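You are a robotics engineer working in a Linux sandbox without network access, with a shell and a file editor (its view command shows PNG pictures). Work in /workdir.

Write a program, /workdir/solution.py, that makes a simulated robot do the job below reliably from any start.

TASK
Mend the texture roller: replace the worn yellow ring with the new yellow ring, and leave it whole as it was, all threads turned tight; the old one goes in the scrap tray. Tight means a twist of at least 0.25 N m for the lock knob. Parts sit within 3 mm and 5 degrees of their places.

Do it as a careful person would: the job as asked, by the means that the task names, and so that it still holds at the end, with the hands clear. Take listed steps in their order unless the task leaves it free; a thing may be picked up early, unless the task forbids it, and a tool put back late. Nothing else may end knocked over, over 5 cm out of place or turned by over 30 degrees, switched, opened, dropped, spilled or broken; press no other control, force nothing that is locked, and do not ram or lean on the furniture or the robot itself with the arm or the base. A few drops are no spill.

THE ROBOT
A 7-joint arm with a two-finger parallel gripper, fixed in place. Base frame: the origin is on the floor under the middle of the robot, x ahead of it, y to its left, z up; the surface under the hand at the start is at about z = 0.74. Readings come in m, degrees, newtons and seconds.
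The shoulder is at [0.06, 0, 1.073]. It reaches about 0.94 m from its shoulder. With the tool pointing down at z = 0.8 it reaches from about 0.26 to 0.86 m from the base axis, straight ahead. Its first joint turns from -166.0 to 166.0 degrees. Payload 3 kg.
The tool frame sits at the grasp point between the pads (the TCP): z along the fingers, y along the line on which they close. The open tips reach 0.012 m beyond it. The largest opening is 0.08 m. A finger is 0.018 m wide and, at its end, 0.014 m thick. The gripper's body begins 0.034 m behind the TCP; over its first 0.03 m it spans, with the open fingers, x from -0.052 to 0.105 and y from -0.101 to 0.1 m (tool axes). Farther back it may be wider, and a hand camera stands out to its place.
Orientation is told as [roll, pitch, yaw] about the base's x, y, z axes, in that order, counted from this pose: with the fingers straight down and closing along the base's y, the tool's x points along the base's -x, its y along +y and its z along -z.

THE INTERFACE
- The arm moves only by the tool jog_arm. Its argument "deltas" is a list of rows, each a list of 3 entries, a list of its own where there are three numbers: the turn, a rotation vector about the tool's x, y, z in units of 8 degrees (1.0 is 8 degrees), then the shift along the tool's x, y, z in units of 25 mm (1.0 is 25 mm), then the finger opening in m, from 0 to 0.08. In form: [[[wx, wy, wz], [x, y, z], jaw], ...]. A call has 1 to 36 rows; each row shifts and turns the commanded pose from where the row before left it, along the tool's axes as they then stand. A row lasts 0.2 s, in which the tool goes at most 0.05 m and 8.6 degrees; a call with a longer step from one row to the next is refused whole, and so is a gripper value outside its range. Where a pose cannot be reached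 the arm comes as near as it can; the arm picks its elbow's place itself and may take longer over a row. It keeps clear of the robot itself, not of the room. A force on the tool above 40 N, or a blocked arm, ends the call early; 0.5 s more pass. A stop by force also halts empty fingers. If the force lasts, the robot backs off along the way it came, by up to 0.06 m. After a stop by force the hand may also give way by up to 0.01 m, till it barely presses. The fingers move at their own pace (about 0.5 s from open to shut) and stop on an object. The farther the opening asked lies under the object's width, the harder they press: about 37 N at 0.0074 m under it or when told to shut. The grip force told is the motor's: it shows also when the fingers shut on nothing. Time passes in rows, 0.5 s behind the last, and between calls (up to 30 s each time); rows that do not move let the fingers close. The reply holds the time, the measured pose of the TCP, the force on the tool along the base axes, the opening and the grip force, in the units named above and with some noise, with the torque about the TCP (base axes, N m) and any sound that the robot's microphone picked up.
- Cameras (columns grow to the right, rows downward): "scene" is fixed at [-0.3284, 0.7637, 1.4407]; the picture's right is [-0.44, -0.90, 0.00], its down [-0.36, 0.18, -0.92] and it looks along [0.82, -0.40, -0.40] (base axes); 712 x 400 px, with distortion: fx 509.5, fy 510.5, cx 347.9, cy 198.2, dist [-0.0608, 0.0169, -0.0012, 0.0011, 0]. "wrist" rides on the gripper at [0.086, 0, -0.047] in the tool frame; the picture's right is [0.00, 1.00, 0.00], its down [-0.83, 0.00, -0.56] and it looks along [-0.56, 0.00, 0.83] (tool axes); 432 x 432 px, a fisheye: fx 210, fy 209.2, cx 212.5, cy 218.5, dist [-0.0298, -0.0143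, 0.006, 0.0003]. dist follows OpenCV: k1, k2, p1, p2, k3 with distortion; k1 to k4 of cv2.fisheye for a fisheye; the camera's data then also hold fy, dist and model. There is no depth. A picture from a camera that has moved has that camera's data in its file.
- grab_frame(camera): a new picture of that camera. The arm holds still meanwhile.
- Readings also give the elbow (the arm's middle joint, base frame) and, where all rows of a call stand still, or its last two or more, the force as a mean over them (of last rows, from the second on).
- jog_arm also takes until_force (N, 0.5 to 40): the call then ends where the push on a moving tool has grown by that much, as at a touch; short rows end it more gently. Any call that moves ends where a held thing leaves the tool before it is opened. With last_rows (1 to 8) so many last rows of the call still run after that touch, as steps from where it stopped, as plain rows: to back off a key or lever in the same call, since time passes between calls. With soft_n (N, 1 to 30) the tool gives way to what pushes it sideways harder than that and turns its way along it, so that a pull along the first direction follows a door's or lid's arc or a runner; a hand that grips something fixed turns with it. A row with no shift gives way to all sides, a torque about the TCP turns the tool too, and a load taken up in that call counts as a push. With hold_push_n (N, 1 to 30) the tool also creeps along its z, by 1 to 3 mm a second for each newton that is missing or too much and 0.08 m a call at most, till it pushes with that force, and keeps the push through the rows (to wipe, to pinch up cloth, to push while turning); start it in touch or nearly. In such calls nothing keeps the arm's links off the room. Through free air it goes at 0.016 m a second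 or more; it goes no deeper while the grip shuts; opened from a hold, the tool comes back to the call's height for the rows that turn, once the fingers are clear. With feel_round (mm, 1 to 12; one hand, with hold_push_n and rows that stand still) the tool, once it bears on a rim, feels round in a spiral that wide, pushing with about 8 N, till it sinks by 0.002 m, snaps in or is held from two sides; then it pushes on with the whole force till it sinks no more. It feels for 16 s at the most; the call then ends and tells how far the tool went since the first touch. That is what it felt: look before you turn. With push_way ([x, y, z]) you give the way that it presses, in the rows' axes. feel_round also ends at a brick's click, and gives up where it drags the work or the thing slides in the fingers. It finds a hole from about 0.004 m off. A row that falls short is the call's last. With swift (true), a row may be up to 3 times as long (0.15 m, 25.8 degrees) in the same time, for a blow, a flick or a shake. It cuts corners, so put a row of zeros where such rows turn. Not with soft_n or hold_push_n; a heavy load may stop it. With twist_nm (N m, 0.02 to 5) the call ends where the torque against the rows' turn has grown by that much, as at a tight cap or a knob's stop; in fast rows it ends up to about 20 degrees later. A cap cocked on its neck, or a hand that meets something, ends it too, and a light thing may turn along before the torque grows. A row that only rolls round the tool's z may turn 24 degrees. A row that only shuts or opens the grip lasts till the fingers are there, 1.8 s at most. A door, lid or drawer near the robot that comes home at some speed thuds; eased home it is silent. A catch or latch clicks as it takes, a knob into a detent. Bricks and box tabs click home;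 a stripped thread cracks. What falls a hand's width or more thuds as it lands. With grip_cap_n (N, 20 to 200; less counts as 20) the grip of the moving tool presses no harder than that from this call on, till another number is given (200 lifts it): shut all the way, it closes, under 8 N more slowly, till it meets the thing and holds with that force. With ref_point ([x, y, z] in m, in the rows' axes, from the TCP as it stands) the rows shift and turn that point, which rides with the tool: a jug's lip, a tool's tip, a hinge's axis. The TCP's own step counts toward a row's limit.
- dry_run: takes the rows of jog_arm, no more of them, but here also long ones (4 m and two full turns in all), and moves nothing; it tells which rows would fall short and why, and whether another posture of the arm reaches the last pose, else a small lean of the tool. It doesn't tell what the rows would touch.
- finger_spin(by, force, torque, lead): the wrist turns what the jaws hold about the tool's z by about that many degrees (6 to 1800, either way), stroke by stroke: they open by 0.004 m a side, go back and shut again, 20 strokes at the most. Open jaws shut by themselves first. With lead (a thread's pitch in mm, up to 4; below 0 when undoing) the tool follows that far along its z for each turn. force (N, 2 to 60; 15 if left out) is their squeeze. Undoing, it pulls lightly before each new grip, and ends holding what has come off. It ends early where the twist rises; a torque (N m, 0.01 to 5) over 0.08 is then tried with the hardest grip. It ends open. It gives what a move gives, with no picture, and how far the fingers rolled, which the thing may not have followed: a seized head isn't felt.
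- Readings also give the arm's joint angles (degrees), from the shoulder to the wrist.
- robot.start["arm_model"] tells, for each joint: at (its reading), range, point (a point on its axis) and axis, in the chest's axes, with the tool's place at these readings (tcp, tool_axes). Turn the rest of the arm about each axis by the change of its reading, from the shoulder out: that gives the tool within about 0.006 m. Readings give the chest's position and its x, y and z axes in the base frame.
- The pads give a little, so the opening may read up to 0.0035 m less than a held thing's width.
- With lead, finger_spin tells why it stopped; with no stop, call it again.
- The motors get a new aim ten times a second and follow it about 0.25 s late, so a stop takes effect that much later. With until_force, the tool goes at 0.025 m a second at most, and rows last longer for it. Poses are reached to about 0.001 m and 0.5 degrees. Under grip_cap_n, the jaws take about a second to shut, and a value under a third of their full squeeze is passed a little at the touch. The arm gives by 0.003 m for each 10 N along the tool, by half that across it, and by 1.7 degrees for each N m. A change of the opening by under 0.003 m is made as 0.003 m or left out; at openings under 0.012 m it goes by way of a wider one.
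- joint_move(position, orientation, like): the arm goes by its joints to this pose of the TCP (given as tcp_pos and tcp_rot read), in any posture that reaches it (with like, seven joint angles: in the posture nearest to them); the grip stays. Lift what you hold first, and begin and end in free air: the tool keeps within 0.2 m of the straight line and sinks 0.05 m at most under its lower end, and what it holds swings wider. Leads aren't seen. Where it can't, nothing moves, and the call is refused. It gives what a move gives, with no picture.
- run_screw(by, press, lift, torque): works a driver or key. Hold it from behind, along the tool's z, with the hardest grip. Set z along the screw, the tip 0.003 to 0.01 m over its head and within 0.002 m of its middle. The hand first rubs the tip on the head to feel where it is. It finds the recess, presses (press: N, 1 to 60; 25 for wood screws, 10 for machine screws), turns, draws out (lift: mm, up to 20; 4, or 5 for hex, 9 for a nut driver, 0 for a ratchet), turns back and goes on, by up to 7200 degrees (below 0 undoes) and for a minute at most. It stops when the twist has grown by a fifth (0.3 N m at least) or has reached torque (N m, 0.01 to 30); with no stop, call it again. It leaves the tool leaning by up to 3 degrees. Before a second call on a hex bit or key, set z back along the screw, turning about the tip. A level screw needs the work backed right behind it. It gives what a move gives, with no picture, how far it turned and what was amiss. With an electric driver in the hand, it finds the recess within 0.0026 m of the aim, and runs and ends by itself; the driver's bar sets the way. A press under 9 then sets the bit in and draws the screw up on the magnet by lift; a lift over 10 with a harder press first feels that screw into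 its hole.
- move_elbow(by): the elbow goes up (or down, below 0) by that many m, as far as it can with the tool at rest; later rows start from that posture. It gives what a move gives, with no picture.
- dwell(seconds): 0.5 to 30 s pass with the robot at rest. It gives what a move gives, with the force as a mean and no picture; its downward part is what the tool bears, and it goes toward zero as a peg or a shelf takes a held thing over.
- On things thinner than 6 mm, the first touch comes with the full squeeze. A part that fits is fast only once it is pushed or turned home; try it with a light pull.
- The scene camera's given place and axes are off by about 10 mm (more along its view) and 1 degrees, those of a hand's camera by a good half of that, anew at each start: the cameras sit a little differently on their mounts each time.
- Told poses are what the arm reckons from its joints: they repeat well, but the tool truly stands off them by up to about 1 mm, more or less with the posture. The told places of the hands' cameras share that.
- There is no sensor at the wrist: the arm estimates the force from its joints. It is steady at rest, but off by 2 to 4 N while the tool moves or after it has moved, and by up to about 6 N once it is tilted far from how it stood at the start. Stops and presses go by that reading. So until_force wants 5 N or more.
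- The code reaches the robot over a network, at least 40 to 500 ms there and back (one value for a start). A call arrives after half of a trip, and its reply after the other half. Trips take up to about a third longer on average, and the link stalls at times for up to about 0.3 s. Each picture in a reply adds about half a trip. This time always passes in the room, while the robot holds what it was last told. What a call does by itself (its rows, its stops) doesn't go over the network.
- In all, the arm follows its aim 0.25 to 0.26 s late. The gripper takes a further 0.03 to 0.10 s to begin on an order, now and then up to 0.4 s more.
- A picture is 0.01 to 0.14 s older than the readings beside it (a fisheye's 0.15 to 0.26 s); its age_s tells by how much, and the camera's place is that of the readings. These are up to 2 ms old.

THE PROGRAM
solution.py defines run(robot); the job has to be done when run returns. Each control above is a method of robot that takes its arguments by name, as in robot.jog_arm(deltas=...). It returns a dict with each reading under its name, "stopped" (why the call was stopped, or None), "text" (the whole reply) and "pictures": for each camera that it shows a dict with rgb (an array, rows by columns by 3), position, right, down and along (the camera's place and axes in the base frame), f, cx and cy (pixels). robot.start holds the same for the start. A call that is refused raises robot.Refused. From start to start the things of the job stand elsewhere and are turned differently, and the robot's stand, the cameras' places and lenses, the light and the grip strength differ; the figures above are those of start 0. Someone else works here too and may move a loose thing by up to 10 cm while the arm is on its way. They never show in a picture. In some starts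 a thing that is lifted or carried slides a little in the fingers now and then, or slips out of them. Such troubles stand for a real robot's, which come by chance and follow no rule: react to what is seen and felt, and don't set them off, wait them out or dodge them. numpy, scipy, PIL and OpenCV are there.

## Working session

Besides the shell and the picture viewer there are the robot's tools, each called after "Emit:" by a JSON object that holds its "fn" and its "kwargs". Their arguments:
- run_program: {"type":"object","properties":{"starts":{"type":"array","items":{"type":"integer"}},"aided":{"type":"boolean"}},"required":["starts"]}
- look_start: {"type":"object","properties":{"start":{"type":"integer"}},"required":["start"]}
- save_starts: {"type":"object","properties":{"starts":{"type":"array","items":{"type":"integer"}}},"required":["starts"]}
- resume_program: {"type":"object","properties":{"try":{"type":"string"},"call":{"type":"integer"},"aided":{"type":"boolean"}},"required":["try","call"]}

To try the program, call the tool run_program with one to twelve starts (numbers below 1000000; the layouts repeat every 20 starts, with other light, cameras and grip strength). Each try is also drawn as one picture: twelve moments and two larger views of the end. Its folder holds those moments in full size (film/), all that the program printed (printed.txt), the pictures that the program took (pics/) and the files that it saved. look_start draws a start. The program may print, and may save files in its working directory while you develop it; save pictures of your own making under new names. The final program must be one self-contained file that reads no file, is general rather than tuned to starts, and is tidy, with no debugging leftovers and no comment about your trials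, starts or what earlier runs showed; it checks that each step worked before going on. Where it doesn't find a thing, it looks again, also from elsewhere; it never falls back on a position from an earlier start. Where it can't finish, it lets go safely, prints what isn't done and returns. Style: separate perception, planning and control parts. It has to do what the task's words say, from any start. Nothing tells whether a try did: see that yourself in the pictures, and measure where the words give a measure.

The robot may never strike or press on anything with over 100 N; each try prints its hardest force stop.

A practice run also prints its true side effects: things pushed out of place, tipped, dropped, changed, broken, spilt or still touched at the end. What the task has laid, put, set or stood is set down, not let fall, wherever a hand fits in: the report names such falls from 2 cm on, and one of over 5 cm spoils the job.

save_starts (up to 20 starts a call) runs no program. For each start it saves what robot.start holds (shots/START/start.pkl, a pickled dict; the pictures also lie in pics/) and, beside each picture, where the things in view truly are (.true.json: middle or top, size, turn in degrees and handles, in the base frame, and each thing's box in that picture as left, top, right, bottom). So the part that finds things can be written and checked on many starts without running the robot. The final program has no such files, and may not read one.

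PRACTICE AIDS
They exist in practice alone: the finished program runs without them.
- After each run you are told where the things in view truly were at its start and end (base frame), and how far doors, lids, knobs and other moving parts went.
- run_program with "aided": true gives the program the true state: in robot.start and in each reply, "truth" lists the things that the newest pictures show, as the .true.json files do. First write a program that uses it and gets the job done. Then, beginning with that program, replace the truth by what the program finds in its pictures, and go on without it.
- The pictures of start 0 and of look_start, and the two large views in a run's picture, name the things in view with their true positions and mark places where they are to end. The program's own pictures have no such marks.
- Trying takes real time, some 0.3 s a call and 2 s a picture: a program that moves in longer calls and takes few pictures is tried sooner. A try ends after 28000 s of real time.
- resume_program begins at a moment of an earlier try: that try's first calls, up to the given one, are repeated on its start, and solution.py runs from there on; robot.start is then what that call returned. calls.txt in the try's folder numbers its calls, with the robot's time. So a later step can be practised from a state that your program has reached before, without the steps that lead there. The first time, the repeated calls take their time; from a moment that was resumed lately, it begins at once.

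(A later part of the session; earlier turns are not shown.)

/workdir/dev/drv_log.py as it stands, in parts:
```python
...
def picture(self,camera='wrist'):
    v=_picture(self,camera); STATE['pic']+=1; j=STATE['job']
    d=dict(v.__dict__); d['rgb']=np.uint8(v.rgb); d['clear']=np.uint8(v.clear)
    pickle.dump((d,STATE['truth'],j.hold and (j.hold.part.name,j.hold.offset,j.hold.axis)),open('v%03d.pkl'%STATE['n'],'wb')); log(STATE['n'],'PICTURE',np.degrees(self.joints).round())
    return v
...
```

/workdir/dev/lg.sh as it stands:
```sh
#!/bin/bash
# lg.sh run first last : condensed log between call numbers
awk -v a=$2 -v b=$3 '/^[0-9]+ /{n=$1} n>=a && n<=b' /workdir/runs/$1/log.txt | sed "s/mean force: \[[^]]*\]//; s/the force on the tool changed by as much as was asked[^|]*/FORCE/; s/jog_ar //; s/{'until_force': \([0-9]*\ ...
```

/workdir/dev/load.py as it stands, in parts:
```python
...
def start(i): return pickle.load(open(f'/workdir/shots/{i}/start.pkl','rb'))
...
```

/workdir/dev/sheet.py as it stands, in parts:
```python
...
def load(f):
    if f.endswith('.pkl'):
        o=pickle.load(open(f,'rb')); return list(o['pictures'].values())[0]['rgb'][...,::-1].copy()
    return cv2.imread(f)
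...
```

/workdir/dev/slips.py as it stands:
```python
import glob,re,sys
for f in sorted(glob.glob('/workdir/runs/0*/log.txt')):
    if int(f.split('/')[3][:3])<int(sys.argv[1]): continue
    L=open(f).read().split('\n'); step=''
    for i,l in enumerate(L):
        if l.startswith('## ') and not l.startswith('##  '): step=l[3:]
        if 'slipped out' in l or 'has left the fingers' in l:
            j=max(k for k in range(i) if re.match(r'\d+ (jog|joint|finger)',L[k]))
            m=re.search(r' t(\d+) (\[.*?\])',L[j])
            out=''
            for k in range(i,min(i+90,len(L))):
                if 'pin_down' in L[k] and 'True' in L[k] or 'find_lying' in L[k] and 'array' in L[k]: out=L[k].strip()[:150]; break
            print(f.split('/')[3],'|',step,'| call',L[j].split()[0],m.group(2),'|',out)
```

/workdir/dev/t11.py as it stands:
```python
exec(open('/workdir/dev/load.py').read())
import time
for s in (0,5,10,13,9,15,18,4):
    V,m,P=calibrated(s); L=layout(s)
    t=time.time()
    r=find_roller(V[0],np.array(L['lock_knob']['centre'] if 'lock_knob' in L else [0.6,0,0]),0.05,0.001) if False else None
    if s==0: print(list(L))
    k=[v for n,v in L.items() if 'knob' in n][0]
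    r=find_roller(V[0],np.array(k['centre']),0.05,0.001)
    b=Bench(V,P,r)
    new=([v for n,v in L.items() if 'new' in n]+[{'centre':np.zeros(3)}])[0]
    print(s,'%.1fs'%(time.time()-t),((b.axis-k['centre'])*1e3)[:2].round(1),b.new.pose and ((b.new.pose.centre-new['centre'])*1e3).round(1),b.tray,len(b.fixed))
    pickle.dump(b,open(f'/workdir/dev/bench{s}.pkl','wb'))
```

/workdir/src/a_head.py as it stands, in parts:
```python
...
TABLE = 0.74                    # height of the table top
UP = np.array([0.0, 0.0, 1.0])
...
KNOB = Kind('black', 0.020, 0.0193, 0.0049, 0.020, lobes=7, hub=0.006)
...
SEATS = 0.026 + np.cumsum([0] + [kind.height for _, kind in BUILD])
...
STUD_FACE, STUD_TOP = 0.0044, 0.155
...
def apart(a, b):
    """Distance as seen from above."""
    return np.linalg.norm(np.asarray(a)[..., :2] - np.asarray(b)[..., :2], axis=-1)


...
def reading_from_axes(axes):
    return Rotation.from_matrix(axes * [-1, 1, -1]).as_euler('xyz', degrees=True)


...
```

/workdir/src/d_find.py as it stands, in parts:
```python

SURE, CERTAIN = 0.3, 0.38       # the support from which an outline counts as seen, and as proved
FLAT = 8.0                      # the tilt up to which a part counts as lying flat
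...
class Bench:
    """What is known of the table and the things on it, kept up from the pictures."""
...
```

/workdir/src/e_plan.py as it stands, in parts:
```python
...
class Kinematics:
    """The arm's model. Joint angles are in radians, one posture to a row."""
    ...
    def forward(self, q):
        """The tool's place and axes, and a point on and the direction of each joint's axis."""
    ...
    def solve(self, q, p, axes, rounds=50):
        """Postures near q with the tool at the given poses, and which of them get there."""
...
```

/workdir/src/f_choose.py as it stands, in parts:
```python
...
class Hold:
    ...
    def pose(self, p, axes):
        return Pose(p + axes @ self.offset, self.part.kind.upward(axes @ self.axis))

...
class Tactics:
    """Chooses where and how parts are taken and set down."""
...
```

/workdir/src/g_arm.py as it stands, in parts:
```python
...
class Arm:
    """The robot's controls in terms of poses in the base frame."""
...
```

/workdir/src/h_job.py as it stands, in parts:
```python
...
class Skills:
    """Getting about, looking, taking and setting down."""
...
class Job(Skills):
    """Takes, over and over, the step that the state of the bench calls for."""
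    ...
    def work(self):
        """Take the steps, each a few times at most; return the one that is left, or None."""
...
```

```bash
cd /workdir && sed -i 's/^SURE, CERTAIN = 0.3, 0.38 /SURE, CERTAIN = 0.3, 0.4  /' src/d_find.py && dev/build.sh dev/drv_log.py && cat > dev/fake.py <<'EOF'
"""kinematics-only dry run of the job, perception replaced by belief"""
exec(open('/workdir/dev/load.py').read())
import time
class Fake:
    class Refused(Exception): pass
    def __init__(s,i):
        s.start=dict(start(i)); s.k=Kinematics(s.start); s.q=np.radians(s.start['joint angles']); s.w=0.08; s.job=None; s.swings=0; s.high=0; s.n=0
        s.start.update(s.read())
    def read(s,stopped=None):
        p,A=(x[0] for x in s.k.forward(s.q[None])[:2])
        return {'tcp_pos':p.tolist(),'tcp_rot':reading_from_axes(A).tolist(),'joint angles':np.degrees(s.q).tolist(),'width':s.w,'stopped':stopped}
    def jog_arm(s,deltas,until_force=None,feel_round=None,grip_cap_n=None,**k):
        s.n+=1; j=s.job
        if feel_round: return s.read('it sank')
        p,A=(x[0] for x in s.k.forward(s.q[None])[:2])
        for w,d,jaw in deltas:
            assert np.linalg.norm(d)<=2 and np.linalg.norm(w)<=1.075
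            p=p+A@np.array(d)*0.025; A=A@Rotation.from_rotvec(np.radians(np.array(w)*8)).as_matrix()
            q,ok=s.k.solve(s.q[None],p,A)
            if not ok[0]: return s.read('short')
            s.q=q[0]
            if jaw>0.03: s.w=jaw
            if j.hold is not None:
                under=j.hold.pose(p,A).centre[2]-j.hold.part.kind.height/2-TABLE; on=apart(p,j.bench.axis)<0.03
                if under>0.09 and not (on and under<STUD_TOP): s.high+=0.2
                floor=(min(SEATS[len(j.bench.stack)],1) if j.hold.part.kind!=KNOB else STUD_TOP-0.003) if on else 0
                if until_force==6 and under<floor: return s.read('force')
        if grip_cap_n: s.w=s.want
        return s.read()
    def joint_move(s,position,like,orientation):
        s.q=np.radians(like); s.swings+=100 if s.job.hold else 1; return s.read()
    def dwell(s,seconds): return s.read()
    def finger_spin(s,by,**k):
        s.w=0.04 if by<0 else 0.06
        if by<0: s.q=s.k.solve(s.q[None],*(x[0]+d for x,d in zip(s.k.forward(s.q[None])[:2],(0.013*UP,0))))[0][0]
        return s.read('come off' if by<0 else 'torque asked for')
Arm.picture=lambda self,c='wrist':type('V',(),{'tool':(self.p,self.axes)})
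Skills.look_at_hold=lambda self:self.arm.picture()
Bench.refresh=lambda *a:None; Bench.confirm=lambda *a:True
find_stud=lambda v,a:a
find_tray=lambda v,c,h:JOB.bench.tray
Job.inspect=lambda self:setattr(self,'inspected',True)
_close=Skills.close_on
def close_on(self,part,pose): self.arm.robot.want=2*part.kind.radius-0.001; return _close(self,part,pose)
Skills.close_on=close_on
_print=print
def print(*a):
    if 'trouble' in str(a) or V: _print(*a)
V='-v' in sys.argv
for i in [int(x) for x in sys.argv[1:] if x!='-v']:
    t=time.time(); r=Fake(i); JOB=r.job=Job(r); JOB.bench=pickle.load(open(f'/workdir/dev/bench{i}.pkl','rb')); JOB.tactics=Tactics(JOB.planner,JOB.bench)
    _print(i,JOB.work(),'swings',r.swings,'high %.1f s'%r.high,'calls',r.n,'%.0fs'%(time.time()-t))
EOF
python3 dev/t11.py | cut -c1-60; python3 dev/fake.py 0 5 10 13 9 15 18 4
```

```text
1966 solution.py
['red ring', 'new yellow ring', 'white spacer', 'green ring'
0 5.1s [ 0.5 -0.8] [ 0.5 -0.7  0. ] Tray(centre=array([0.611
5 5.2s [-0.5  0.5] [-0.1  0.9  0. ] Tray(centre=array([0.081
10 5.5s [-1.3  0.4] [-0.4  0.2  0. ] Tray(centre=array([0.03
13 6.1s [-0.6  0.8] [407.  733.7 750. ] Tray(centre=array([0
9 6.5s [-0.7 -0.6] [-0.6 -0.8  0. ] Tray(centre=array([0.399
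15 5.7s [ 0.2 -0.1] [ 2.1 -1.2  0. ] Tray(centre=array([ 0.5
18 5.6s [-0.2 -0.4] [ 0.5 -0.   0. ] Tray(centre=array([0.68
4 5.6s [-0.1  0.8] [ 0.4 -1.1  0. ] Tray(centre=array([ 0.53
0 None swings 102 high 32.6 s calls 149 25s
5 None swings 1 high 31.0 s calls 146 21s
10 None swings 1 high 38.8 s calls 148 25s
13 None swings 0 high 29.0 s calls 137 20s
9 None swings 0 high 30.2 s calls 137 16s
15 None swings 2 high 37.8 s calls 148 31s
18 None swings 1 high 36.0 s calls 139 22s
4 None swings 0 high 35.6 s calls 138 19s
```

Emit:
{"fn": "run_program", "kwargs": {"starts": [112,119,107,101,109,110,113,115], "aided": true}}

```text
start 112: the program ran to its end; ended at 935 s after 292 calls; force stops 0; side effects: none; picture: runs/015_start112/film.png
truly, at the start (base frame, m): red ring middle [0.251, -0.604, 0.776], turned -135.0 degrees; white spacer middle [0.251, -0.604, 0.79], turned -135.0 degrees; new yellow ring middle [0.211, -0.524, 0.75], turned 44.0 degrees; white spacer middle [0.251, -0.604, 0.819], turned -135.0 degrees; green ring middle [0.251, -0.604, 0.834], turned -135.0 degrees; white spacer middle [0.251, -0.604, 0.848], turned -135.0 degrees; red ring middle [0.251, -0.604, 0.863], turned -135.0 degrees; end flange middle [0.251, -0.604, 0.878], turned -135.0 degrees; lock knob middle [0.251, -0.604, 0.893], turned -135.0 degrees; worn yellow ring middle [0.251, -0.604, 0.805], turned -135.0 degrees; scrap tray top [0.463, -0.435, 0.744], turned -135.0 degrees; scrap tray middle [0.463, -0.435, 0.757], turned -135.0 degrees
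truly, at the end (base frame, m): red ring middle [0.251, -0.605, 0.776], turned -135.0 degrees; white spacer middle [0.251, -0.605, 0.79], turned -135.0 degrees; new yellow ring middle [0.251, -0.604, 0.805], turned 29.0 degrees; white spacer middle [0.252, -0.605, 0.819], turned 180.0 degrees; green ring middle [0.251, -0.604, 0.834], turned -105.0 degrees; white spacer middle [0.251, -0.605, 0.848], turned -166.0 degrees; red ring middle [0.251, -0.605, 0.863], turned -120.0 degrees; end flange middle [0.251, -0.605, 0.878], turned -166.0 degrees; lock knob middle [0.251, -0.604, 0.893], turned 148.0 degrees; worn yellow ring middle [0.464, -0.433, 0.754], turned 45.0 degrees; scrap tray top [0.463, -0.435, 0.744], turned -135.0 degrees; scrap tray middle [0.463, -0.435, 0.757], turned -135.0 degrees
  the middle spacer has slipped out of the fingers
done

start 119: the program ran to its end; ended at 1002 s after 325 calls; force stops 0; side effects: none; picture: runs/015_start119/film.png
truly, at the start (base frame, m): red ring middle [0.711, 0.286, 0.776], turned -45.0 degrees; white spacer middle [0.711, 0.286, 0.79], turned -45.0 degrees; new yellow ring middle [0.722, 0.063, 0.75], turned 8.0 degrees; white spacer middle [0.711, 0.286, 0.819], turned -45.0 degrees; green ring middle [0.711, 0.286, 0.834], turned -45.0 degrees; white spacer middle [0.711, 0.286, 0.848], turned -45.0 degrees; red ring middle [0.711, 0.286, 0.863], turned -45.0 degrees; end flange middle [0.711, 0.286, 0.878], turned -45.0 degrees; lock knob middle [0.711, 0.286, 0.893], turned -45.0 degrees; worn yellow ring middle [0.711, 0.286, 0.805], turned -45.0 degrees; scrap tray top [0.541, 0.498, 0.744], turned -45.0 degrees
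truly, at the end (base frame, m): red ring middle [0.711, 0.287, 0.776], turned -45.0 degrees; white spacer middle [0.711, 0.287, 0.79], turned -45.0 degrees; new yellow ring middle [0.71, 0.287, 0.805], turned 22.0 degrees; white spacer middle [0.71, 0.286, 0.819], turned -44.0 degrees; green ring middle [0.711, 0.286, 0.834], turned -46.0 degrees; white spacer middle [0.71, 0.286, 0.848], turned -30.0 degrees; red ring middle [0.711, 0.286, 0.863], turned -13.0 degrees; end flange middle [0.712, 0.287, 0.878], turned -45.0 degrees; lock knob middle [0.711, 0.286, 0.893], turned -51.0 degrees; worn yellow ring middle [0.539, 0.499, 0.754], turned -120.0 degrees; scrap tray top [0.541, 0.498, 0.744], turned -45.0 degrees; scrap tray middle [0.541, 0.498, 0.757], turned -45.0 degrees; leaflet middle [0.953, 0.585, 0.873], turned -62.0 degrees
  the green ring has slipped out of the fingers
  the upper red ring has slipped out of the fingers
done

start 107: the program ran to its end; ended at 932 s after 275 calls; force stops 0; side effects: none; picture: runs/015_start107/film.png
truly, at the start (base frame, m): red ring middle [0.755, -0.2, 0.776], turned -90.0 degrees; white spacer middle [0.755, -0.2, 0.79], turned -90.0 degrees; new yellow ring middle [0.631, -0.096, 0.75], turned -174.0 degrees; white spacer middle [0.755, -0.2, 0.819], turned -90.0 degrees; green ring middle [0.755, -0.2, 0.834], turned -90.0 degrees; white spacer middle [0.755, -0.2, 0.848], turned -90.0 degrees; red ring middle [0.755, -0.2, 0.863], turned -90.0 degrees; end flange middle [0.755, -0.2, 0.878], turned -90.0 degrees; lock knob middle [0.755, -0.2, 0.893], turned -90.0 degrees; worn yellow ring middle [0.755, -0.2, 0.805], turned -90.0 degrees; scrap tray top [0.785, 0.07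, 0.744], turned -90.0 degrees
truly, at the end (base frame, m): red ring middle [0.755, -0.2, 0.776], turned -90.0 degrees; white spacer middle [0.755, -0.2, 0.79], turned -89.0 degrees; new yellow ring middle [0.755, -0.2, 0.805], turned -159.0 degrees; white spacer middle [0.755, -0.201, 0.819], turned -88.0 degrees; green ring middle [0.755, -0.201, 0.834], turned -89.0 degrees; white spacer middle [0.755, -0.2, 0.848], turned -74.0 degrees; red ring middle [0.755, -0.2, 0.863], turned -89.0 degrees; end flange middle [0.755, -0.201, 0.878], turned -90.0 degrees; lock knob middle [0.755, -0.2, 0.893], turned -99.0 degrees; worn yellow ring middle [0.783, 0.069, 0.754], turned 151.0 degrees; scrap tray top [0.785, 0.07, 0.744], turned -90.0 degrees; scrap tray middle [0.785, 0.07, 0.757], turned -90.0 degrees
done

start 101: the program ran to its end; ended at 1122 s after 383 calls; force stops 0; side effects: none; picture: runs/015_start101/film.png
truly, at the start (base frame, m): red ring middle [0.3, 0.755, 0.776], turned 0.0 degrees; white spacer middle [0.3, 0.755, 0.79], turned 0.0 degrees; new yellow ring middle [0.417, 0.71, 0.75], turned 29.0 degrees; white spacer middle [0.3, 0.755, 0.819], turned 0.0 degrees; green ring middle [0.3, 0.755, 0.834], turned 0.0 degrees; white spacer middle [0.3, 0.755, 0.848], turned 0.0 degrees; red ring middle [0.3, 0.755, 0.863], turned 0.0 degrees; end flange middle [0.3, 0.755, 0.878], turned 0.0 degrees; lock knob middle [0.3, 0.755, 0.893], turned 0.0 degrees; worn yellow ring middle [0.3, 0.755, 0.805], turned 0.0 degrees; scrap tray top [0.03, 0.785, 0.744], turned 0.0 degrees
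truly, at the end (base frame, m): red ring middle [0.3, 0.754, 0.776], turned 0.0 degrees; white spacer middle [0.3, 0.755, 0.79], turned 0.0 degrees; new yellow ring middle [0.417, 0.71, 0.75], turned 29.0 degrees; white spacer middle [0.334, 0.475, 0.744], turned -45.0 degrees; green ring middle [0.573, 0.691, 0.75], turned 0.0 degrees; white spacer middle [0.525, 0.595, 0.744], turned -47.0 degrees; red ring middle [0.165, 0.594, 0.75], turned 0.0 degrees; end flange middle [0.405, 0.547, 0.745], turned -45.0 degrees; lock knob middle [0.261, 0.596, 0.75], turned 50.0 degrees; worn yellow ring middle [0.3, 0.755, 0.805], turned 0.0 degrees; scrap tray top [0.03, 0.785, 0.744], turned 0.0 degrees
  the worn yellow ring has slipped out of the fingers
  trouble: the worn yellow ring is not found
  trouble: the worn yellow ring is not found
  trouble: the worn yellow ring is not found
  trouble: the worn yellow ring is not found
  trouble: the worn yellow ring is not found
not done: look for the worn yellow ring

start 109: the program ran to its end; ended at 903 s after 264 calls; force stops 0; side effects: none; picture: runs/015_start109/film.png
truly, at the start (base frame, m): red ring middle [0.569, 0.428, 0.776], turned -45.0 degrees; white spacer middle [0.569, 0.428, 0.79], turned -45.0 degrees; new yellow ring middle [0.683, 0.363, 0.75], turned 107.0 degrees; white spacer middle [0.569, 0.428, 0.819], turned -45.0 degrees; green ring middle [0.569, 0.428, 0.834], turned -45.0 degrees; white spacer middle [0.569, 0.428, 0.848], turned -45.0 degrees; red ring middle [0.569, 0.428, 0.863], turned -45.0 degrees; end flange middle [0.569, 0.428, 0.878], turned -45.0 degrees; lock knob middle [0.569, 0.428, 0.893], turned -45.0 degrees; worn yellow ring middle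 [0.569, 0.428, 0.805], turned -45.0 degrees; scrap tray top [0.4, 0.64, 0.744], turned -45.0 degrees; scrap tray middle [0.4, 0.64, 0.757], turned -45.0 degrees
truly, at the end (base frame, m): red ring middle [0.569, 0.428, 0.776], turned -45.0 degrees; white spacer middle [0.569, 0.428, 0.79], turned -45.0 degrees; new yellow ring middle [0.569, 0.428, 0.805], turned 135.0 degrees; white spacer middle [0.57, 0.428, 0.819], turned -45.0 degrees; green ring middle [0.57, 0.427, 0.834], turned -14.0 degrees; white spacer middle [0.57, 0.428, 0.848], turned -46.0 degrees; red ring middle [0.57, 0.428, 0.863], turned -60.0 degrees; end flange middle [0.57, 0.428, 0.878], turned -45.0 degrees; lock knob middle [0.569, 0.428, 0.893], turned -51.0 degrees; worn yellow ring middle [0.402, 0.641, 0.754], turned 0.0 degrees; scrap tray top [0.4, 0.64, 0.744], turned -45.0 degrees; scrap tray middle [0.4, 0.64, 0.757], turned -45.0 degrees; leaflet middle [0.757, 0.664, 0.873], turned -55.0 degrees
done

start 110: the program ran to its end; ended at 1049 s after 344 calls; force stops 0; side effects: none; picture: runs/015_start110/film.png
truly, at the start (base frame, m): red ring middle [0.3, 0.705, 0.776], turned 0.0 degrees; white spacer middle [0.3, 0.705, 0.79], turned 0.0 degrees; new yellow ring middle [0.365, 0.823, 0.75], turned 114.0 degrees; white spacer middle [0.3, 0.705, 0.819], turned 0.0 degrees; green ring middle [0.3, 0.705, 0.834], turned 0.0 degrees; white spacer middle [0.3, 0.705, 0.848], turned 0.0 degrees; red ring middle [0.3, 0.705, 0.863], turned 0.0 degrees; end flange middle [0.3, 0.705, 0.878], turned 0.0 degrees; lock knob middle [0.3, 0.705, 0.893], turned 0.0 degrees; worn yellow ring middle [0.3, 0.705, 0.805], turned 0.0 degrees; scrap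 tray top [0.03, 0.735, 0.744], turned 0.0 degrees
truly, at the end (base frame, m): red ring middle [0.299, 0.705, 0.776], turned 0.0 degrees; white spacer middle [0.299, 0.705, 0.79], turned 0.0 degrees; new yellow ring middle [0.3, 0.706, 0.805], turned 35.0 degrees; white spacer middle [0.3, 0.705, 0.819], turned 0.0 degrees; green ring middle [0.3, 0.705, 0.834], turned -15.0 degrees; white spacer middle [0.3, 0.705, 0.848], turned 44.0 degrees; red ring middle [0.3, 0.706, 0.863], turned 1.0 degrees; end flange middle [0.299, 0.705, 0.878], turned 15.0 degrees; lock knob middle [0.3, 0.705, 0.893], turned -12.0 degrees; worn yellow ring middle [0.029, 0.734, 0.754], turned -138.0 degrees; scrap tray top [0.03, 0.735, 0.744], turned 0.0 degrees; scrap tray middle [0.03, 0.735, 0.757], turned 0.0 degrees; leaflet middle [0.184, 1.035, 0.873], turned 6.0 degrees
  the green ring has slipped out of the fingers
  the worn yellow ring has slipped out of the fingers
  trouble: the way down is not free
  the green ring has slipped out of the fingers
done

start 113: the program ran to its end; ended at 917 s after 268 calls; force stops 0; side effects: none; picture: runs/015_start113/film.png
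truly, at the start (base frame, m): red ring middle [0.3, 0.655, 0.776], turned 0.0 degrees; white spacer middle [0.3, 0.655, 0.79], turned 0.0 degrees; new yellow ring middle [0.407, 0.733, 0.75], turned -126.0 degrees; white spacer middle [0.3, 0.655, 0.819], turned 0.0 degrees; green ring middle [0.3, 0.655, 0.834], turned 0.0 degrees; white spacer middle [0.3, 0.655, 0.848], turned 0.0 degrees; red ring middle [0.3, 0.655, 0.863], turned 0.0 degrees; end flange middle [0.3, 0.655, 0.878], turned 0.0 degrees; lock knob middle [0.3, 0.655, 0.893], turned 0.0 degrees; worn yellow ring middle [0.3, 0.655, 0.805], turned 0.0 degrees; scrap tray top [0.03, 0.685, 0.744], turned 0.0 degrees; scrap tray middle [0.03, 0.685, 0.757], turned 0.0 degrees
truly, at the end (base frame, m): red ring middle [0.3, 0.656, 0.776], turned 0.0 degrees; white spacer middle [0.3, 0.656, 0.79], turned 0.0 degrees; new yellow ring middle [0.3, 0.655, 0.805], turned -96.0 degrees; white spacer middle [0.301, 0.655, 0.819], turned 61.0 degrees; green ring middle [0.3, 0.654, 0.834], turned -14.0 degrees; white spacer middle [0.3, 0.655, 0.848], turned 0.0 degrees; red ring middle [0.3, 0.655, 0.863], turned -15.0 degrees; end flange middle [0.3, 0.656, 0.878], turned 15.0 degrees; lock knob middle [0.3, 0.655, 0.893], turned -25.0 degrees; worn yellow ring middle [0.03, 0.686, 0.754], turned -30.0 degrees; scrap tray top [0.03, 0.685, 0.744], turned 0.0 degrees; scrap tray middle [0.03, 0.685, 0.757], turned 0.0 degrees
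done

start 115: the program ran to its end; ended at 956 s after 276 calls; force stops 1, the hardest at 43 N; side effects: none; picture: runs/015_start115/film.png
truly, at the start (base frame, m): red ring middle [0.322, -0.746, 0.776], turned -135.0 degrees; white spacer middle [0.322, -0.746, 0.79], turned -135.0 degrees; new yellow ring middle [0.448, -0.79, 0.75], turned -4.0 degrees; white spacer middle [0.322, -0.746, 0.819], turned -135.0 degrees; green ring middle [0.322, -0.746, 0.834], turned -135.0 degrees; white spacer middle [0.322, -0.746, 0.848], turned -135.0 degrees; red ring middle [0.322, -0.746, 0.863], turned -135.0 degrees; end flange middle [0.322, -0.746, 0.878], turned -135.0 degrees; lock knob middle [0.322, -0.746, 0.893], turned -135.0 degrees; worn yellow ring middle [0.322, -0.746, 0.805], turned -135.0 degrees; scrap tray top [0.534, -0.576, 0.744], turned -135.0 degrees
truly, at the end (base frame, m): red ring middle [0.321, -0.746, 0.776], turned -135.0 degrees; white spacer middle [0.321, -0.746, 0.79], turned -135.0 degrees; new yellow ring middle [0.322, -0.746, 0.805], turned -64.0 degrees; white spacer middle [0.322, -0.746, 0.819], turned -120.0 degrees; green ring middle [0.322, -0.746, 0.834], turned -150.0 degrees; white spacer middle [0.322, -0.746, 0.848], turned -150.0 degrees; red ring middle [0.321, -0.746, 0.863], turned 165.0 degrees; end flange middle [0.322, -0.747, 0.878], turned 165.0 degrees; lock knob middle [0.322, -0.746, 0.893], turned -155.0 degrees; worn yellow ring middle [0.534, -0.576, 0.754], turned -135.0 degrees; scrap tray top [0.534, -0.576, 0.744], turned -135.0 degrees; scrap tray middle [0.534, -0.576, 0.757], turned -135.0 degrees; leaflet middle [0.64, -0.942, 0.873], turned -124.0 degrees
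done
```

```bash
cd /workdir; python3 dev/slips.py 15; n=$(grep -B1 "slipped" runs/015_start101/log.txt | head -1 | cut -d' ' -f1); dev/lg.sh 015_start101 $((n-1)) $((n+45)) 230 | grep -v "plan\|PICTURE\|^[0-9]* [0-9]*  t"; echo; grep -n -B6 -A4 "stopped in row" runs/015_start115/log.txt | grep -v "until_force\|feel_round" | grep -B6 -A4 "stopped in row" | cut -c1-260; grep -B14 "way down is not free" runs/015_start110/log.txt | cut -c1-200
```

```text
015_start101 | take off the worn yellow ring | call 129 [0.2971, 0.7545, 0.8486] | 
015_start110 | take off the green ring | call 88 [0.4213, 0.6245, 0.9092] | pin_down green ring True [0.4159 0.627  0.75  ] tilt 0 green ring err [-1.1 -0.   0. ] tilt 0 (3s)
015_start110 | take off the worn yellow ring | call 133 [0.1872, 0.6425, 0.9811] | pin_down worn yellow ring True [0.0816 0.6269 0.75  ] tilt 0 worn yellow ring err [-1.4  0.9  0. ] tilt 0 (3s)
015_start110 | put on the green ring | call 234 [0.4699, 0.5605, 0.8203] | pin_down green ring True [0.5064 0.542  0.75  ] tilt 0 green ring err [-0.6 -1.   0. ] tilt 0 (5s)
015_start112 | take off the middle spacer | call 113 [0.1155, -0.383, 0.8039] | pin_down middle spacer True [ 0.1104 -0.3821  0.7445] tilt 0 white spacer err [-0.6 -0.1  0.5] tilt 0 (3s)
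015_start119 | take off the green ring | call 88 [0.7086, 0.2905, 0.9162] | pin_down green ring True [0.7112 0.288  0.8337] tilt 0 green ring err [ 0.2  1.  -0.3] tilt 0 (3s)
015_start119 | put on the upper red ring | call 241 [0.4912, 0.3051, 0.8184] | pin_down upper red ring True [0.4559 0.2967 0.75  ] tilt 0 red ring err [0.9 0.7 0. ] tilt 0 (5s)
128 1 {'grip_cap_n': 40} t436 [0.2974,0.7545,0.814] [0.0,46.1,-164.9] F [2.1,-0.6,-1.9] w 0.0527   
129 20 uf15 t439 [0.2971,0.7545,0.8486] [0.0,46.1,-164.9] F [1.1,-1.3,-1.4] w 0.016 stopped in row 8: the held thing left the tool; the commanded pose is now the measured one  
##   the worn yellow ring has slipped out of the fingers
## look for the worn yellow ring
     spot_part worn yellow ring: ['[0.3012 0.7557 0.805 ] tilt 0 worn yellow ring err [ 1.2  0.7 -0. ] tilt 0','[0.3012 0.7554 0.814 ] tilt 0 worn yellow ring err [1.2 0.4 9. ] tilt 0','[0.3017 0.7532 0.823 ] tilt 0 worn yellow ri
     fit_disc pin_down yellow 0.38 moved [-0.8 -0.5  0.7] tilt 3.5 worn yellow ring err [0.4 0.1 0.7] tilt 0 
     fit_disc pin_down yellow 0.22 moved [ 2.8 -0.9 21.2] tilt 8.3 red ring err [1.  0.8 5. ] tilt 0 
     fit_disc pin_down yellow 0.19 moved [-0.5  3.4 29. ] tilt 55.9 worn yellow ring err [ 3.7 -1.9 -6.7] tilt 0 
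     fit_disc pin_down yellow 0.23 moved [ 2.7 -0.9 31. ] tilt 7.6 red ring err [0.9 0.8 5. ] tilt 0 
     fit_disc pin_down yellow 0.22 moved [ 2.7 -0.9 20.9] tilt 7.7 red ring err [0.9 0.8 4.7] tilt 0 
     pin_down worn yellow ring False None (3s)
     spot_part worn yellow ring: ['[0.3014 0.7548 0.8043] tilt 9 worn yellow ring err [ 1.4 -0.2 -0.7] tilt 0','[0.3016 0.755  0.8039] tilt 8 worn yellow ring err [ 1.6  0.  -1.1] tilt 0','[0.3014 0.7549 0.8075] tilt 8 worn yellow
     spot_part worn yellow ring: ['[0.3011 0.7555 0.805 ] tilt 0 worn yellow ring err [ 1.1  0.5 -0. ] tilt 0','[0.3001 0.7507 0.814 ] tilt 0 worn yellow ring err [ 0.1 -4.3  9. ] tilt 0'] 
     spot_part worn yellow ring: ['[0.3017 0.7561 0.8036] tilt 3 worn yellow ring err [ 1.7  1.1 -1.4] tilt 0','[0.301  0.7536 0.8078] tilt 4 worn yellow ring err [ 1.  -1.4  2.8] tilt 0','[0.3004 0.7518 0.8107] tilt 4 worn yellow
     spot_part worn yellow ring: ['[0.3008 0.7554 0.805 ] tilt 0 worn yellow ring err [ 0.8  0.4 -0. ] tilt 0'] (2s)
     spot_part worn yellow ring: ['[0.3011 0.7555 0.8058] tilt 3 worn yellow ring err [1.1 0.5 0.8] tilt 0','[0.3023 0.7554 0.8082] tilt 3 worn yellow ring err [2.3 0.4 3.2] tilt 0','[0.3041 0.7552 0.8117] tilt 4 worn yellow ring 
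     fit_disc confirm metal 0.44 moved [-0.  -1.7  0. ] tilt 0.0 end flange err [ 2.1 -1.1 -0. ] tilt 0 
     fit_disc confirm pale 0.36 moved [ 2.5 -1.1  0. ] tilt 0.0 white spacer err [ 4.8 -1.3  0.5] tilt 0 
     fit_disc confirm pale 0.41 moved [ 0.1 -2.4  0. ] tilt 0.0 white spacer err [ 2.3 -2.8  0.5] tilt 0 
     spot_part worn yellow ring: ['[0.301  0.7551 0.805 ] tilt 0 worn yellow ring err [ 1.   0.1 -0. ] tilt 0'] 
     spot_part worn yellow ring: ['[0.4094 0.7144 0.7621] tilt 4 new yellow ring err [-7.6  4.4 12.1] tilt 0','[0.3226 0.7197 0.7604] tilt 90 red ring err [ 22.6 -34.3 -15.6] tilt 0','[0.3229 0.7194 0.7597] tilt 90 red ring err [ 
     fit_disc pin_down yellow 0.64 moved [  8.5  -4.4 -12.2] tilt 0.8 new yellow ring err [ 0.9 -0.  -0.1] tilt 0 
     fit_disc pin_down yellow 0.64 moved [-0.5 -1.4 -0.1] tilt 1.1 new yellow ring err [ 0.9  0.  -0.1] tilt 0 
     fit_disc pin_down yellow 0.64 moved [-0.5 -1.4 -9.9] tilt 1.1 new yellow ring err [ 0.9  0.  -0.1] tilt 0 
     fit_disc pin_down yellow 0.64 moved [-0.6  1.6 -9.8] tilt 1.2 new yellow ring err [ 0.9 -0.  -0.1] tilt 0 
     fit_disc pin_down yellow 0.64 moved [ 2.5 -1.4 -9.9] tilt 0.9 new yellow ring err [ 0.9 -0.  -0.1] tilt 0 
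     pin_down worn yellow ring False None (4s)

     fit_disc look_at_hold yellow 0.52 moved [ 0.2 -0.2  0.1] tilt 0.4 worn yellow ring err [-1.1  0.4  1.4] tilt 0 
     blend [ 0.2 -0.4 -0.3] worn yellow ring err [-2.1  1.5  0.5] tilt 0 
     find_tray [0.0292 0.7351 0.74  ] 0.1 
158 jog_ar 2  t486 [0.0284, 0.7342, 0.8442] [0.0, -0.1, 135.2] F [-1.2, -0.2, -0.8] w 0.0543   
159 jog_ar 17 {'until_force': 6} t490 [0.0282, 0.735, 0.7634] [0.0, -0.1, 135.2] F [-1.7, -1.3, -0.7] w 0.0543   
160 jog_ar 14 {'until_force': 6} t492 [0.0279, 0.7354, 0.7596] [0.0, -0.2, 135.2] F [-2.1, -0.9, 0.1] w 0.0543 stopped in row 9: the force on the tool changed by as much as was asked; the commanded po
161 jog_ar 1  t494 [0.0278, 0.7354, 0.7595] [0.0, -0.2, 135.2] F [-2.2, -0.8, -0.3] w 0.0694  mean force: [-2.16, -0.77, -0.32] 
-- call 161
## put on the new yellow ring
     plan grip NONE
     plan first [86.506 38.204  0.   ] cost 4.56 [0.364 0.821 0.759] [  54.   87.   33.   43.  -28.   20. -197.]
162 jog_ar 7  t498 [0.0289, 0.7343, 0.9399] [0.0, -0.1, 135.2] F [0.3, -0.6, 1.3] w 0.0694   
163 jog_ar 25  t504 [0.3635, 0.821, 0.8188] [-0.1, 38.1, -93.4] F [0.5, -1.7, 2.4] w 0.0794   
165 PICTURE [  48.   79.   38.   53.  -38.   22. -189.]
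##   trouble: the way down is not free
```

```bash
cd /workdir && grep -n "40 N\|above\|force stop\|blocked" runs/015_start115/log.txt | cut -c1-330; awk '/^[0-9]+ /{ if ($0 ~ /stopped/ && $0 !~ /as much as was asked|it sank/) print }' runs/015_start115/log.txt | cut -c1-330; grep -n "finger" runs/015_start115/log.txt | cut -c1-300; echo; dev/lg.sh 015_start110 128 134 200;  dev/lg.sh 015_start110 165 182 200
```

```text
257 jog_ar 4 {'hold_push_n': 8, 'feel_round': 5} t752 [0.321, -0.7461, 0.9066] [0.0, 0.4, -165.6] F [1.8, -2.0, 0.4] w 0.0393 stopped in row 4: the force on the tool passed its limit at 43 N (the readings are from after the stop); the commanded pose is now the measured one mean force: [0.08, 1.51, 5.79]|the tool went since the f
26:     fingertip_shift [ 0.66  0.12 -0.34] 
36:26 finger 0 {'by': -900.0, 'lead': -1.5, 'force': 25, 'torque': 1.0} t113 [0.3217, -0.7463, 0.9012] [0.1, -0.1, 126.2] F [0.2, 2.4, -0.9] w 0.0607  mean force: [0.12, 2.41, -0.9]|fingers rolled: -770.0|strokes: 5 [ -78.   60.   14.   50.  -13.   71. -192.]
38:28 finger 0 {'by': -900.0, 'lead': -1.5, 'force': 25, 'torque': 1.0} t191 [0.3217, -0.746, 0.9045] [0.0, 0.0, 127.0] F [1.0, 1.4, 0.3] w 0.0607  mean force: [0.89, 1.63, 0.15]|fingers rolled: -900.0|strokes: 6 [ -77.   60.   13.   51.  -12.   71. -194.]
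40:30 finger 0 {'by': -900.0, 'lead': -1.5, 'force': 25, 'torque': 1.0} t237 [0.3213, -0.7453, 0.9112] [0.7, 0.0, 127.3] F [1.9, 3.3, -0.8] w 0.0398 it has come off its thread and is still held fingers rolled: -540.0|strokes: 4 [ -77.   59.   12.   51.  -12.   71. -194.]
417:258 finger 0 {'by': 540.0, 'lead': 1.5, 'force': 25, 'torque': 0.5} t791 [0.3215, -0.7459, 0.9047] [0.3, 0.2, -166.2] F [0.0, 3.2, 0.3] w 0.0605  mean force: [0.03, 3.23, 0.29]|stops so far: 1, the hardest at 43 N|fingers rolled: 540.0|strokes: 4 [-58.  61. -25.  51.  23.  72.  88.]
421:260 finger 0 {'by': 900.0, 'lead': 1.5, 'force': 25, 'torque': 0.5} t854 [0.3222, -0.7461, 0.8983] [0.8, -0.3, -166.9] F [0.7, 2.9, -0.4] w 0.0605  mean force: [0.68, 3.03, -0.46]|stops so far: 1, the hardest at 43 N|fingers rolled: 900.0|strokes: 6 [-58.  61. -26.  52.  24.  70.  88.]
424:263 finger 0 {'by': 900.0, 'lead': 1.5, 'force': 25, 'torque': 0.5} t925 [0.3221, -0.746, 0.8984] [0.1, 0.5, 14.0] F [0.9, 2.5, -0.7] w 0.0598 the twist at the wrist rose to the torque asked for mean force: [0.78, 2.57, -0.7]|stops so far: 1, the hardest at 43 N|fingers rolled: 757.0|strokes: 7 
426:265 finger 0 {'by': 90.0, 'lead': 1.5, 'force': 25, 'torque': 0.5} t938 [0.3204, -0.7463, 0.8994] [0.0, -0.1, 10.2] F [0.5, 3.9, 0.8] w 0.0587 the twist at the wrist rose to the torque asked for mean force: [0.55, 3.77, 0.63]|stops so far: 1, the hardest at 43 N|fingers rolled: 1.0|strokes: 2 [-

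128 22 uf6 t425 [0.3017,0.7047,0.8138] [-0.2,46.2,-15.1] F [-0.2,0.4,-0.8] w 0.0788   
129 1 {'grip_cap_n': 40} t427 [0.3017,0.7047,0.8136] [-0.2,46.2,-15.1] F [0.0,0.4,-0.9] w 0.0528   
     plan spot [209.946   0.      0.187] cost 0.91 [0.187 0.641 0.756] [ 72.  46.   7. 100.  -9.  34.  54.]
130 19 uf15 t432 [0.3021,0.7049,0.9096] [-0.2,46.2,-15.1] F [1.6,1.1,0.0] w 0.0528   
     plan lay [14.954 45.   ] cost 2.32 [0.185 0.641 0.759] [ 92.  46.  -8. 103. -71.  40. -47.]
     low_route None 
     plan lay [14.954 46.2  ] cost 2.44 [0.185 0.641 0.759] [ 93.  46.  -8. 103. -72.  40. -46.]
     low_route None 
     plan lay [-0.046 45.   ] cost 2.68 [0.185 0.642 0.759] [ 87.  49.   1.  96. -62.  54. -45.]
     low_route None 
     plan lay [-0.046 46.2  ] cost 2.76 [0.184 0.642 0.759] [ 88.  49.   1.  96. -63.  55. -44.]
     low_route None 
     plan lay [314.954  45.   ] cost 3.10 [0.185 0.643 0.759] [ 81.  67.  12.  61. -41.  90. -32.]
     low_route None 
     plan lay [314.954  46.2  ] cost 3.10 [0.185 0.643 0.759] [ 83.  68.  10.  60. -40.  91. -32.]
     low_route None 
     plan lay [-15.046  45.   ] cost 3.50 [0.185 0.642 0.759] [ 84.  54.   6.  87. -54.  67. -42.]
     low_route None 
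     plan lay [29.954 45.   ] cost 3.78 [0.185 0.64  0.759] [105.  47. -25. 107. -78.  21. -46.]
     low_route None 
     plan lay [-15.046  46.2  ] cost 3.80 [0.185 0.642 0.759] [ 85.  54.   6.  86. -55.  68. -41.]
     low_route None 
     plan lay [329.954  45.   ] cost 3.85 [0.185 0.643 0.759] [ 82.  59.   9.  75. -47.  79. -37.]
     low_route None 
131 2  t435 [0.3022,0.7039,0.9411] [-0.2,46.2,-15.2] F [0.2,-1.0,-1.1] w 0.0528   
132 7  t437 [0.3022,0.7038,0.981] [-0.1,0.2,-15.2] F [-1.0,-2.0,1.2] w 0.0528   
133 joint_ 0  t443 [0.1872,0.6425,0.9811] [-0.1,0.0,-169.2] F [-1.6,0.0,1.1] w 0.0 the held thing left the tool; the commanded pose is now the measured one heard: thud [  65.   24.   15.  100.   -7.  
##   the worn yellow ring has slipped out of the fingers
## look for the worn yellow ring
     plan looks_down [10.8 35.   0. ] cost 0.24 [0.144 0.635 1.022] [ 83.  17.   7. 108. -45.  58. -75.]
134 1  t444 [0.1869,0.6425,0.981] [-0.1,0.0,-169.2] F [-1.6,-0.1,1.1] w 0.0649   
165 PICTURE [  48.   79.   38.   53.  -38.   22. -189.]
##   trouble: the way down is not free
## put on the new yellow ring
     plan grip NONE
     plan first [87.581 34.628  0.004] cost 4.35 [0.364 0.817 0.762] [  49.   92.   50.   40.  -51.   30. -190.]
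166 5  t509 [0.3641,0.8207,0.9389] [-0.1,38.0,-93.4] F [1.1,-1.4,0.4] w 0.0794   
167 6  t511 [0.3212,0.7031,0.9797] [-0.2,0.3,-93.4] F [-0.7,-0.8,1.7] w 0.0794   
168 joint_ 0  t512 [0.321,0.703,0.9802] [0.1,-0.1,-92.5] F [-0.7,-1.4,0.6] w 0.0794   [  39.   55.   52.   67.  -42.   77. -180.]
169 9  t514 [0.3637,0.8173,0.8227] [0.0,34.7,-92.2] F [-0.5,-1.9,1.5] w 0.0794   
171 PICTURE [  45.   82.   47.   51.  -50.   30. -186.]
172 15 uf6 t520 [0.3643,0.8175,0.7615] [-0.1,34.6,-92.2] F [-0.5,-0.4,2.0] w 0.0794   
173 1 {'grip_cap_n': 40} t521 [0.3641,0.8175,0.7614] [0.0,34.6,-92.2] F [-0.4,-0.6,2.2] w 0.0541   
     plan spot [42.816 46.     0.499] cost 1.43 [0.497 0.76  0.759] [  65.   83.  -14.   46.  -28.   10. -128.]
     plan lay [57.816 34.6  ] cost 0.37 [0.497 0.758 0.761] [  54.   82.   11.   43.  -23.   21. -167.]
     low_route None 
     plan lay [42.816 34.6  ] cost 0.61 [0.496 0.759 0.761] [  59.   83.    4.   39.  -28.   27. -143.]
     low_route None 
     plan lay [72.816 34.6  ] cost 1.17 [0.498 0.757 0.761] [  56.   82.    8.   42.    5.   22. -202.]
     low_route None 
174 6  t524 [0.3637,0.8169,0.9394] [-0.1,34.5,-92.2] F [0.0,0.3,-0.3] w 0.0541   
175 5  t526 [0.3215,0.7028,0.9793] [-0.1,0.3,-92.1] F [0.2,-0.6,-1.5] w 0.054   
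176 joint_ 0  t528 [0.4347,0.6496,0.9802] [0.1,0.0,-122.0] F [-1.4,-0.1,-1.3] w 0.0537   [  48.   44.   19.   69.  -14.   70. -172.]
177 9  t530 [0.4969,0.7587,0.8218] [0.1,34.7,-122.1] F [0.2,-0.6,2.3] w 0.0537   
179 PICTURE [  53.   72.   12.   54.  -25.   22. -164.]
     fit_disc look_at_hold yellow 0.68 moved [0.2 0.2 0.5] tilt 1.2 new yellow ring err [-1.5 -0.5  0.8] tilt 0 
     blend [ 0.5  0.6 -0.6] new yellow ring err [-1.9 -1.1 -0.6] tilt 0 
180 12 uf6 t535 [0.497,0.7576,0.766] [0.1,34.6,-122.1] F [-0.7,-0.6,1.9] w 0.0537   
181 14 uf6 t538 [0.4966,0.758,0.7614] [0.1,34.6,-122.1] F [-1.1,-1.8,2.7] w 0.0537 stopped in row 9: FORCE
182 1  t539 [0.4967,0.7579,0.7613] [0.1,34.6,-122.1] F [-0.8,-2.0,1.9] w 0.0686   
## put on the new yellow ring
     plan grip [45. 46.] cost 0.93 [0.497 0.759 0.759] [  65.   83.  -13.   46.  -26.    9. -132.]
```

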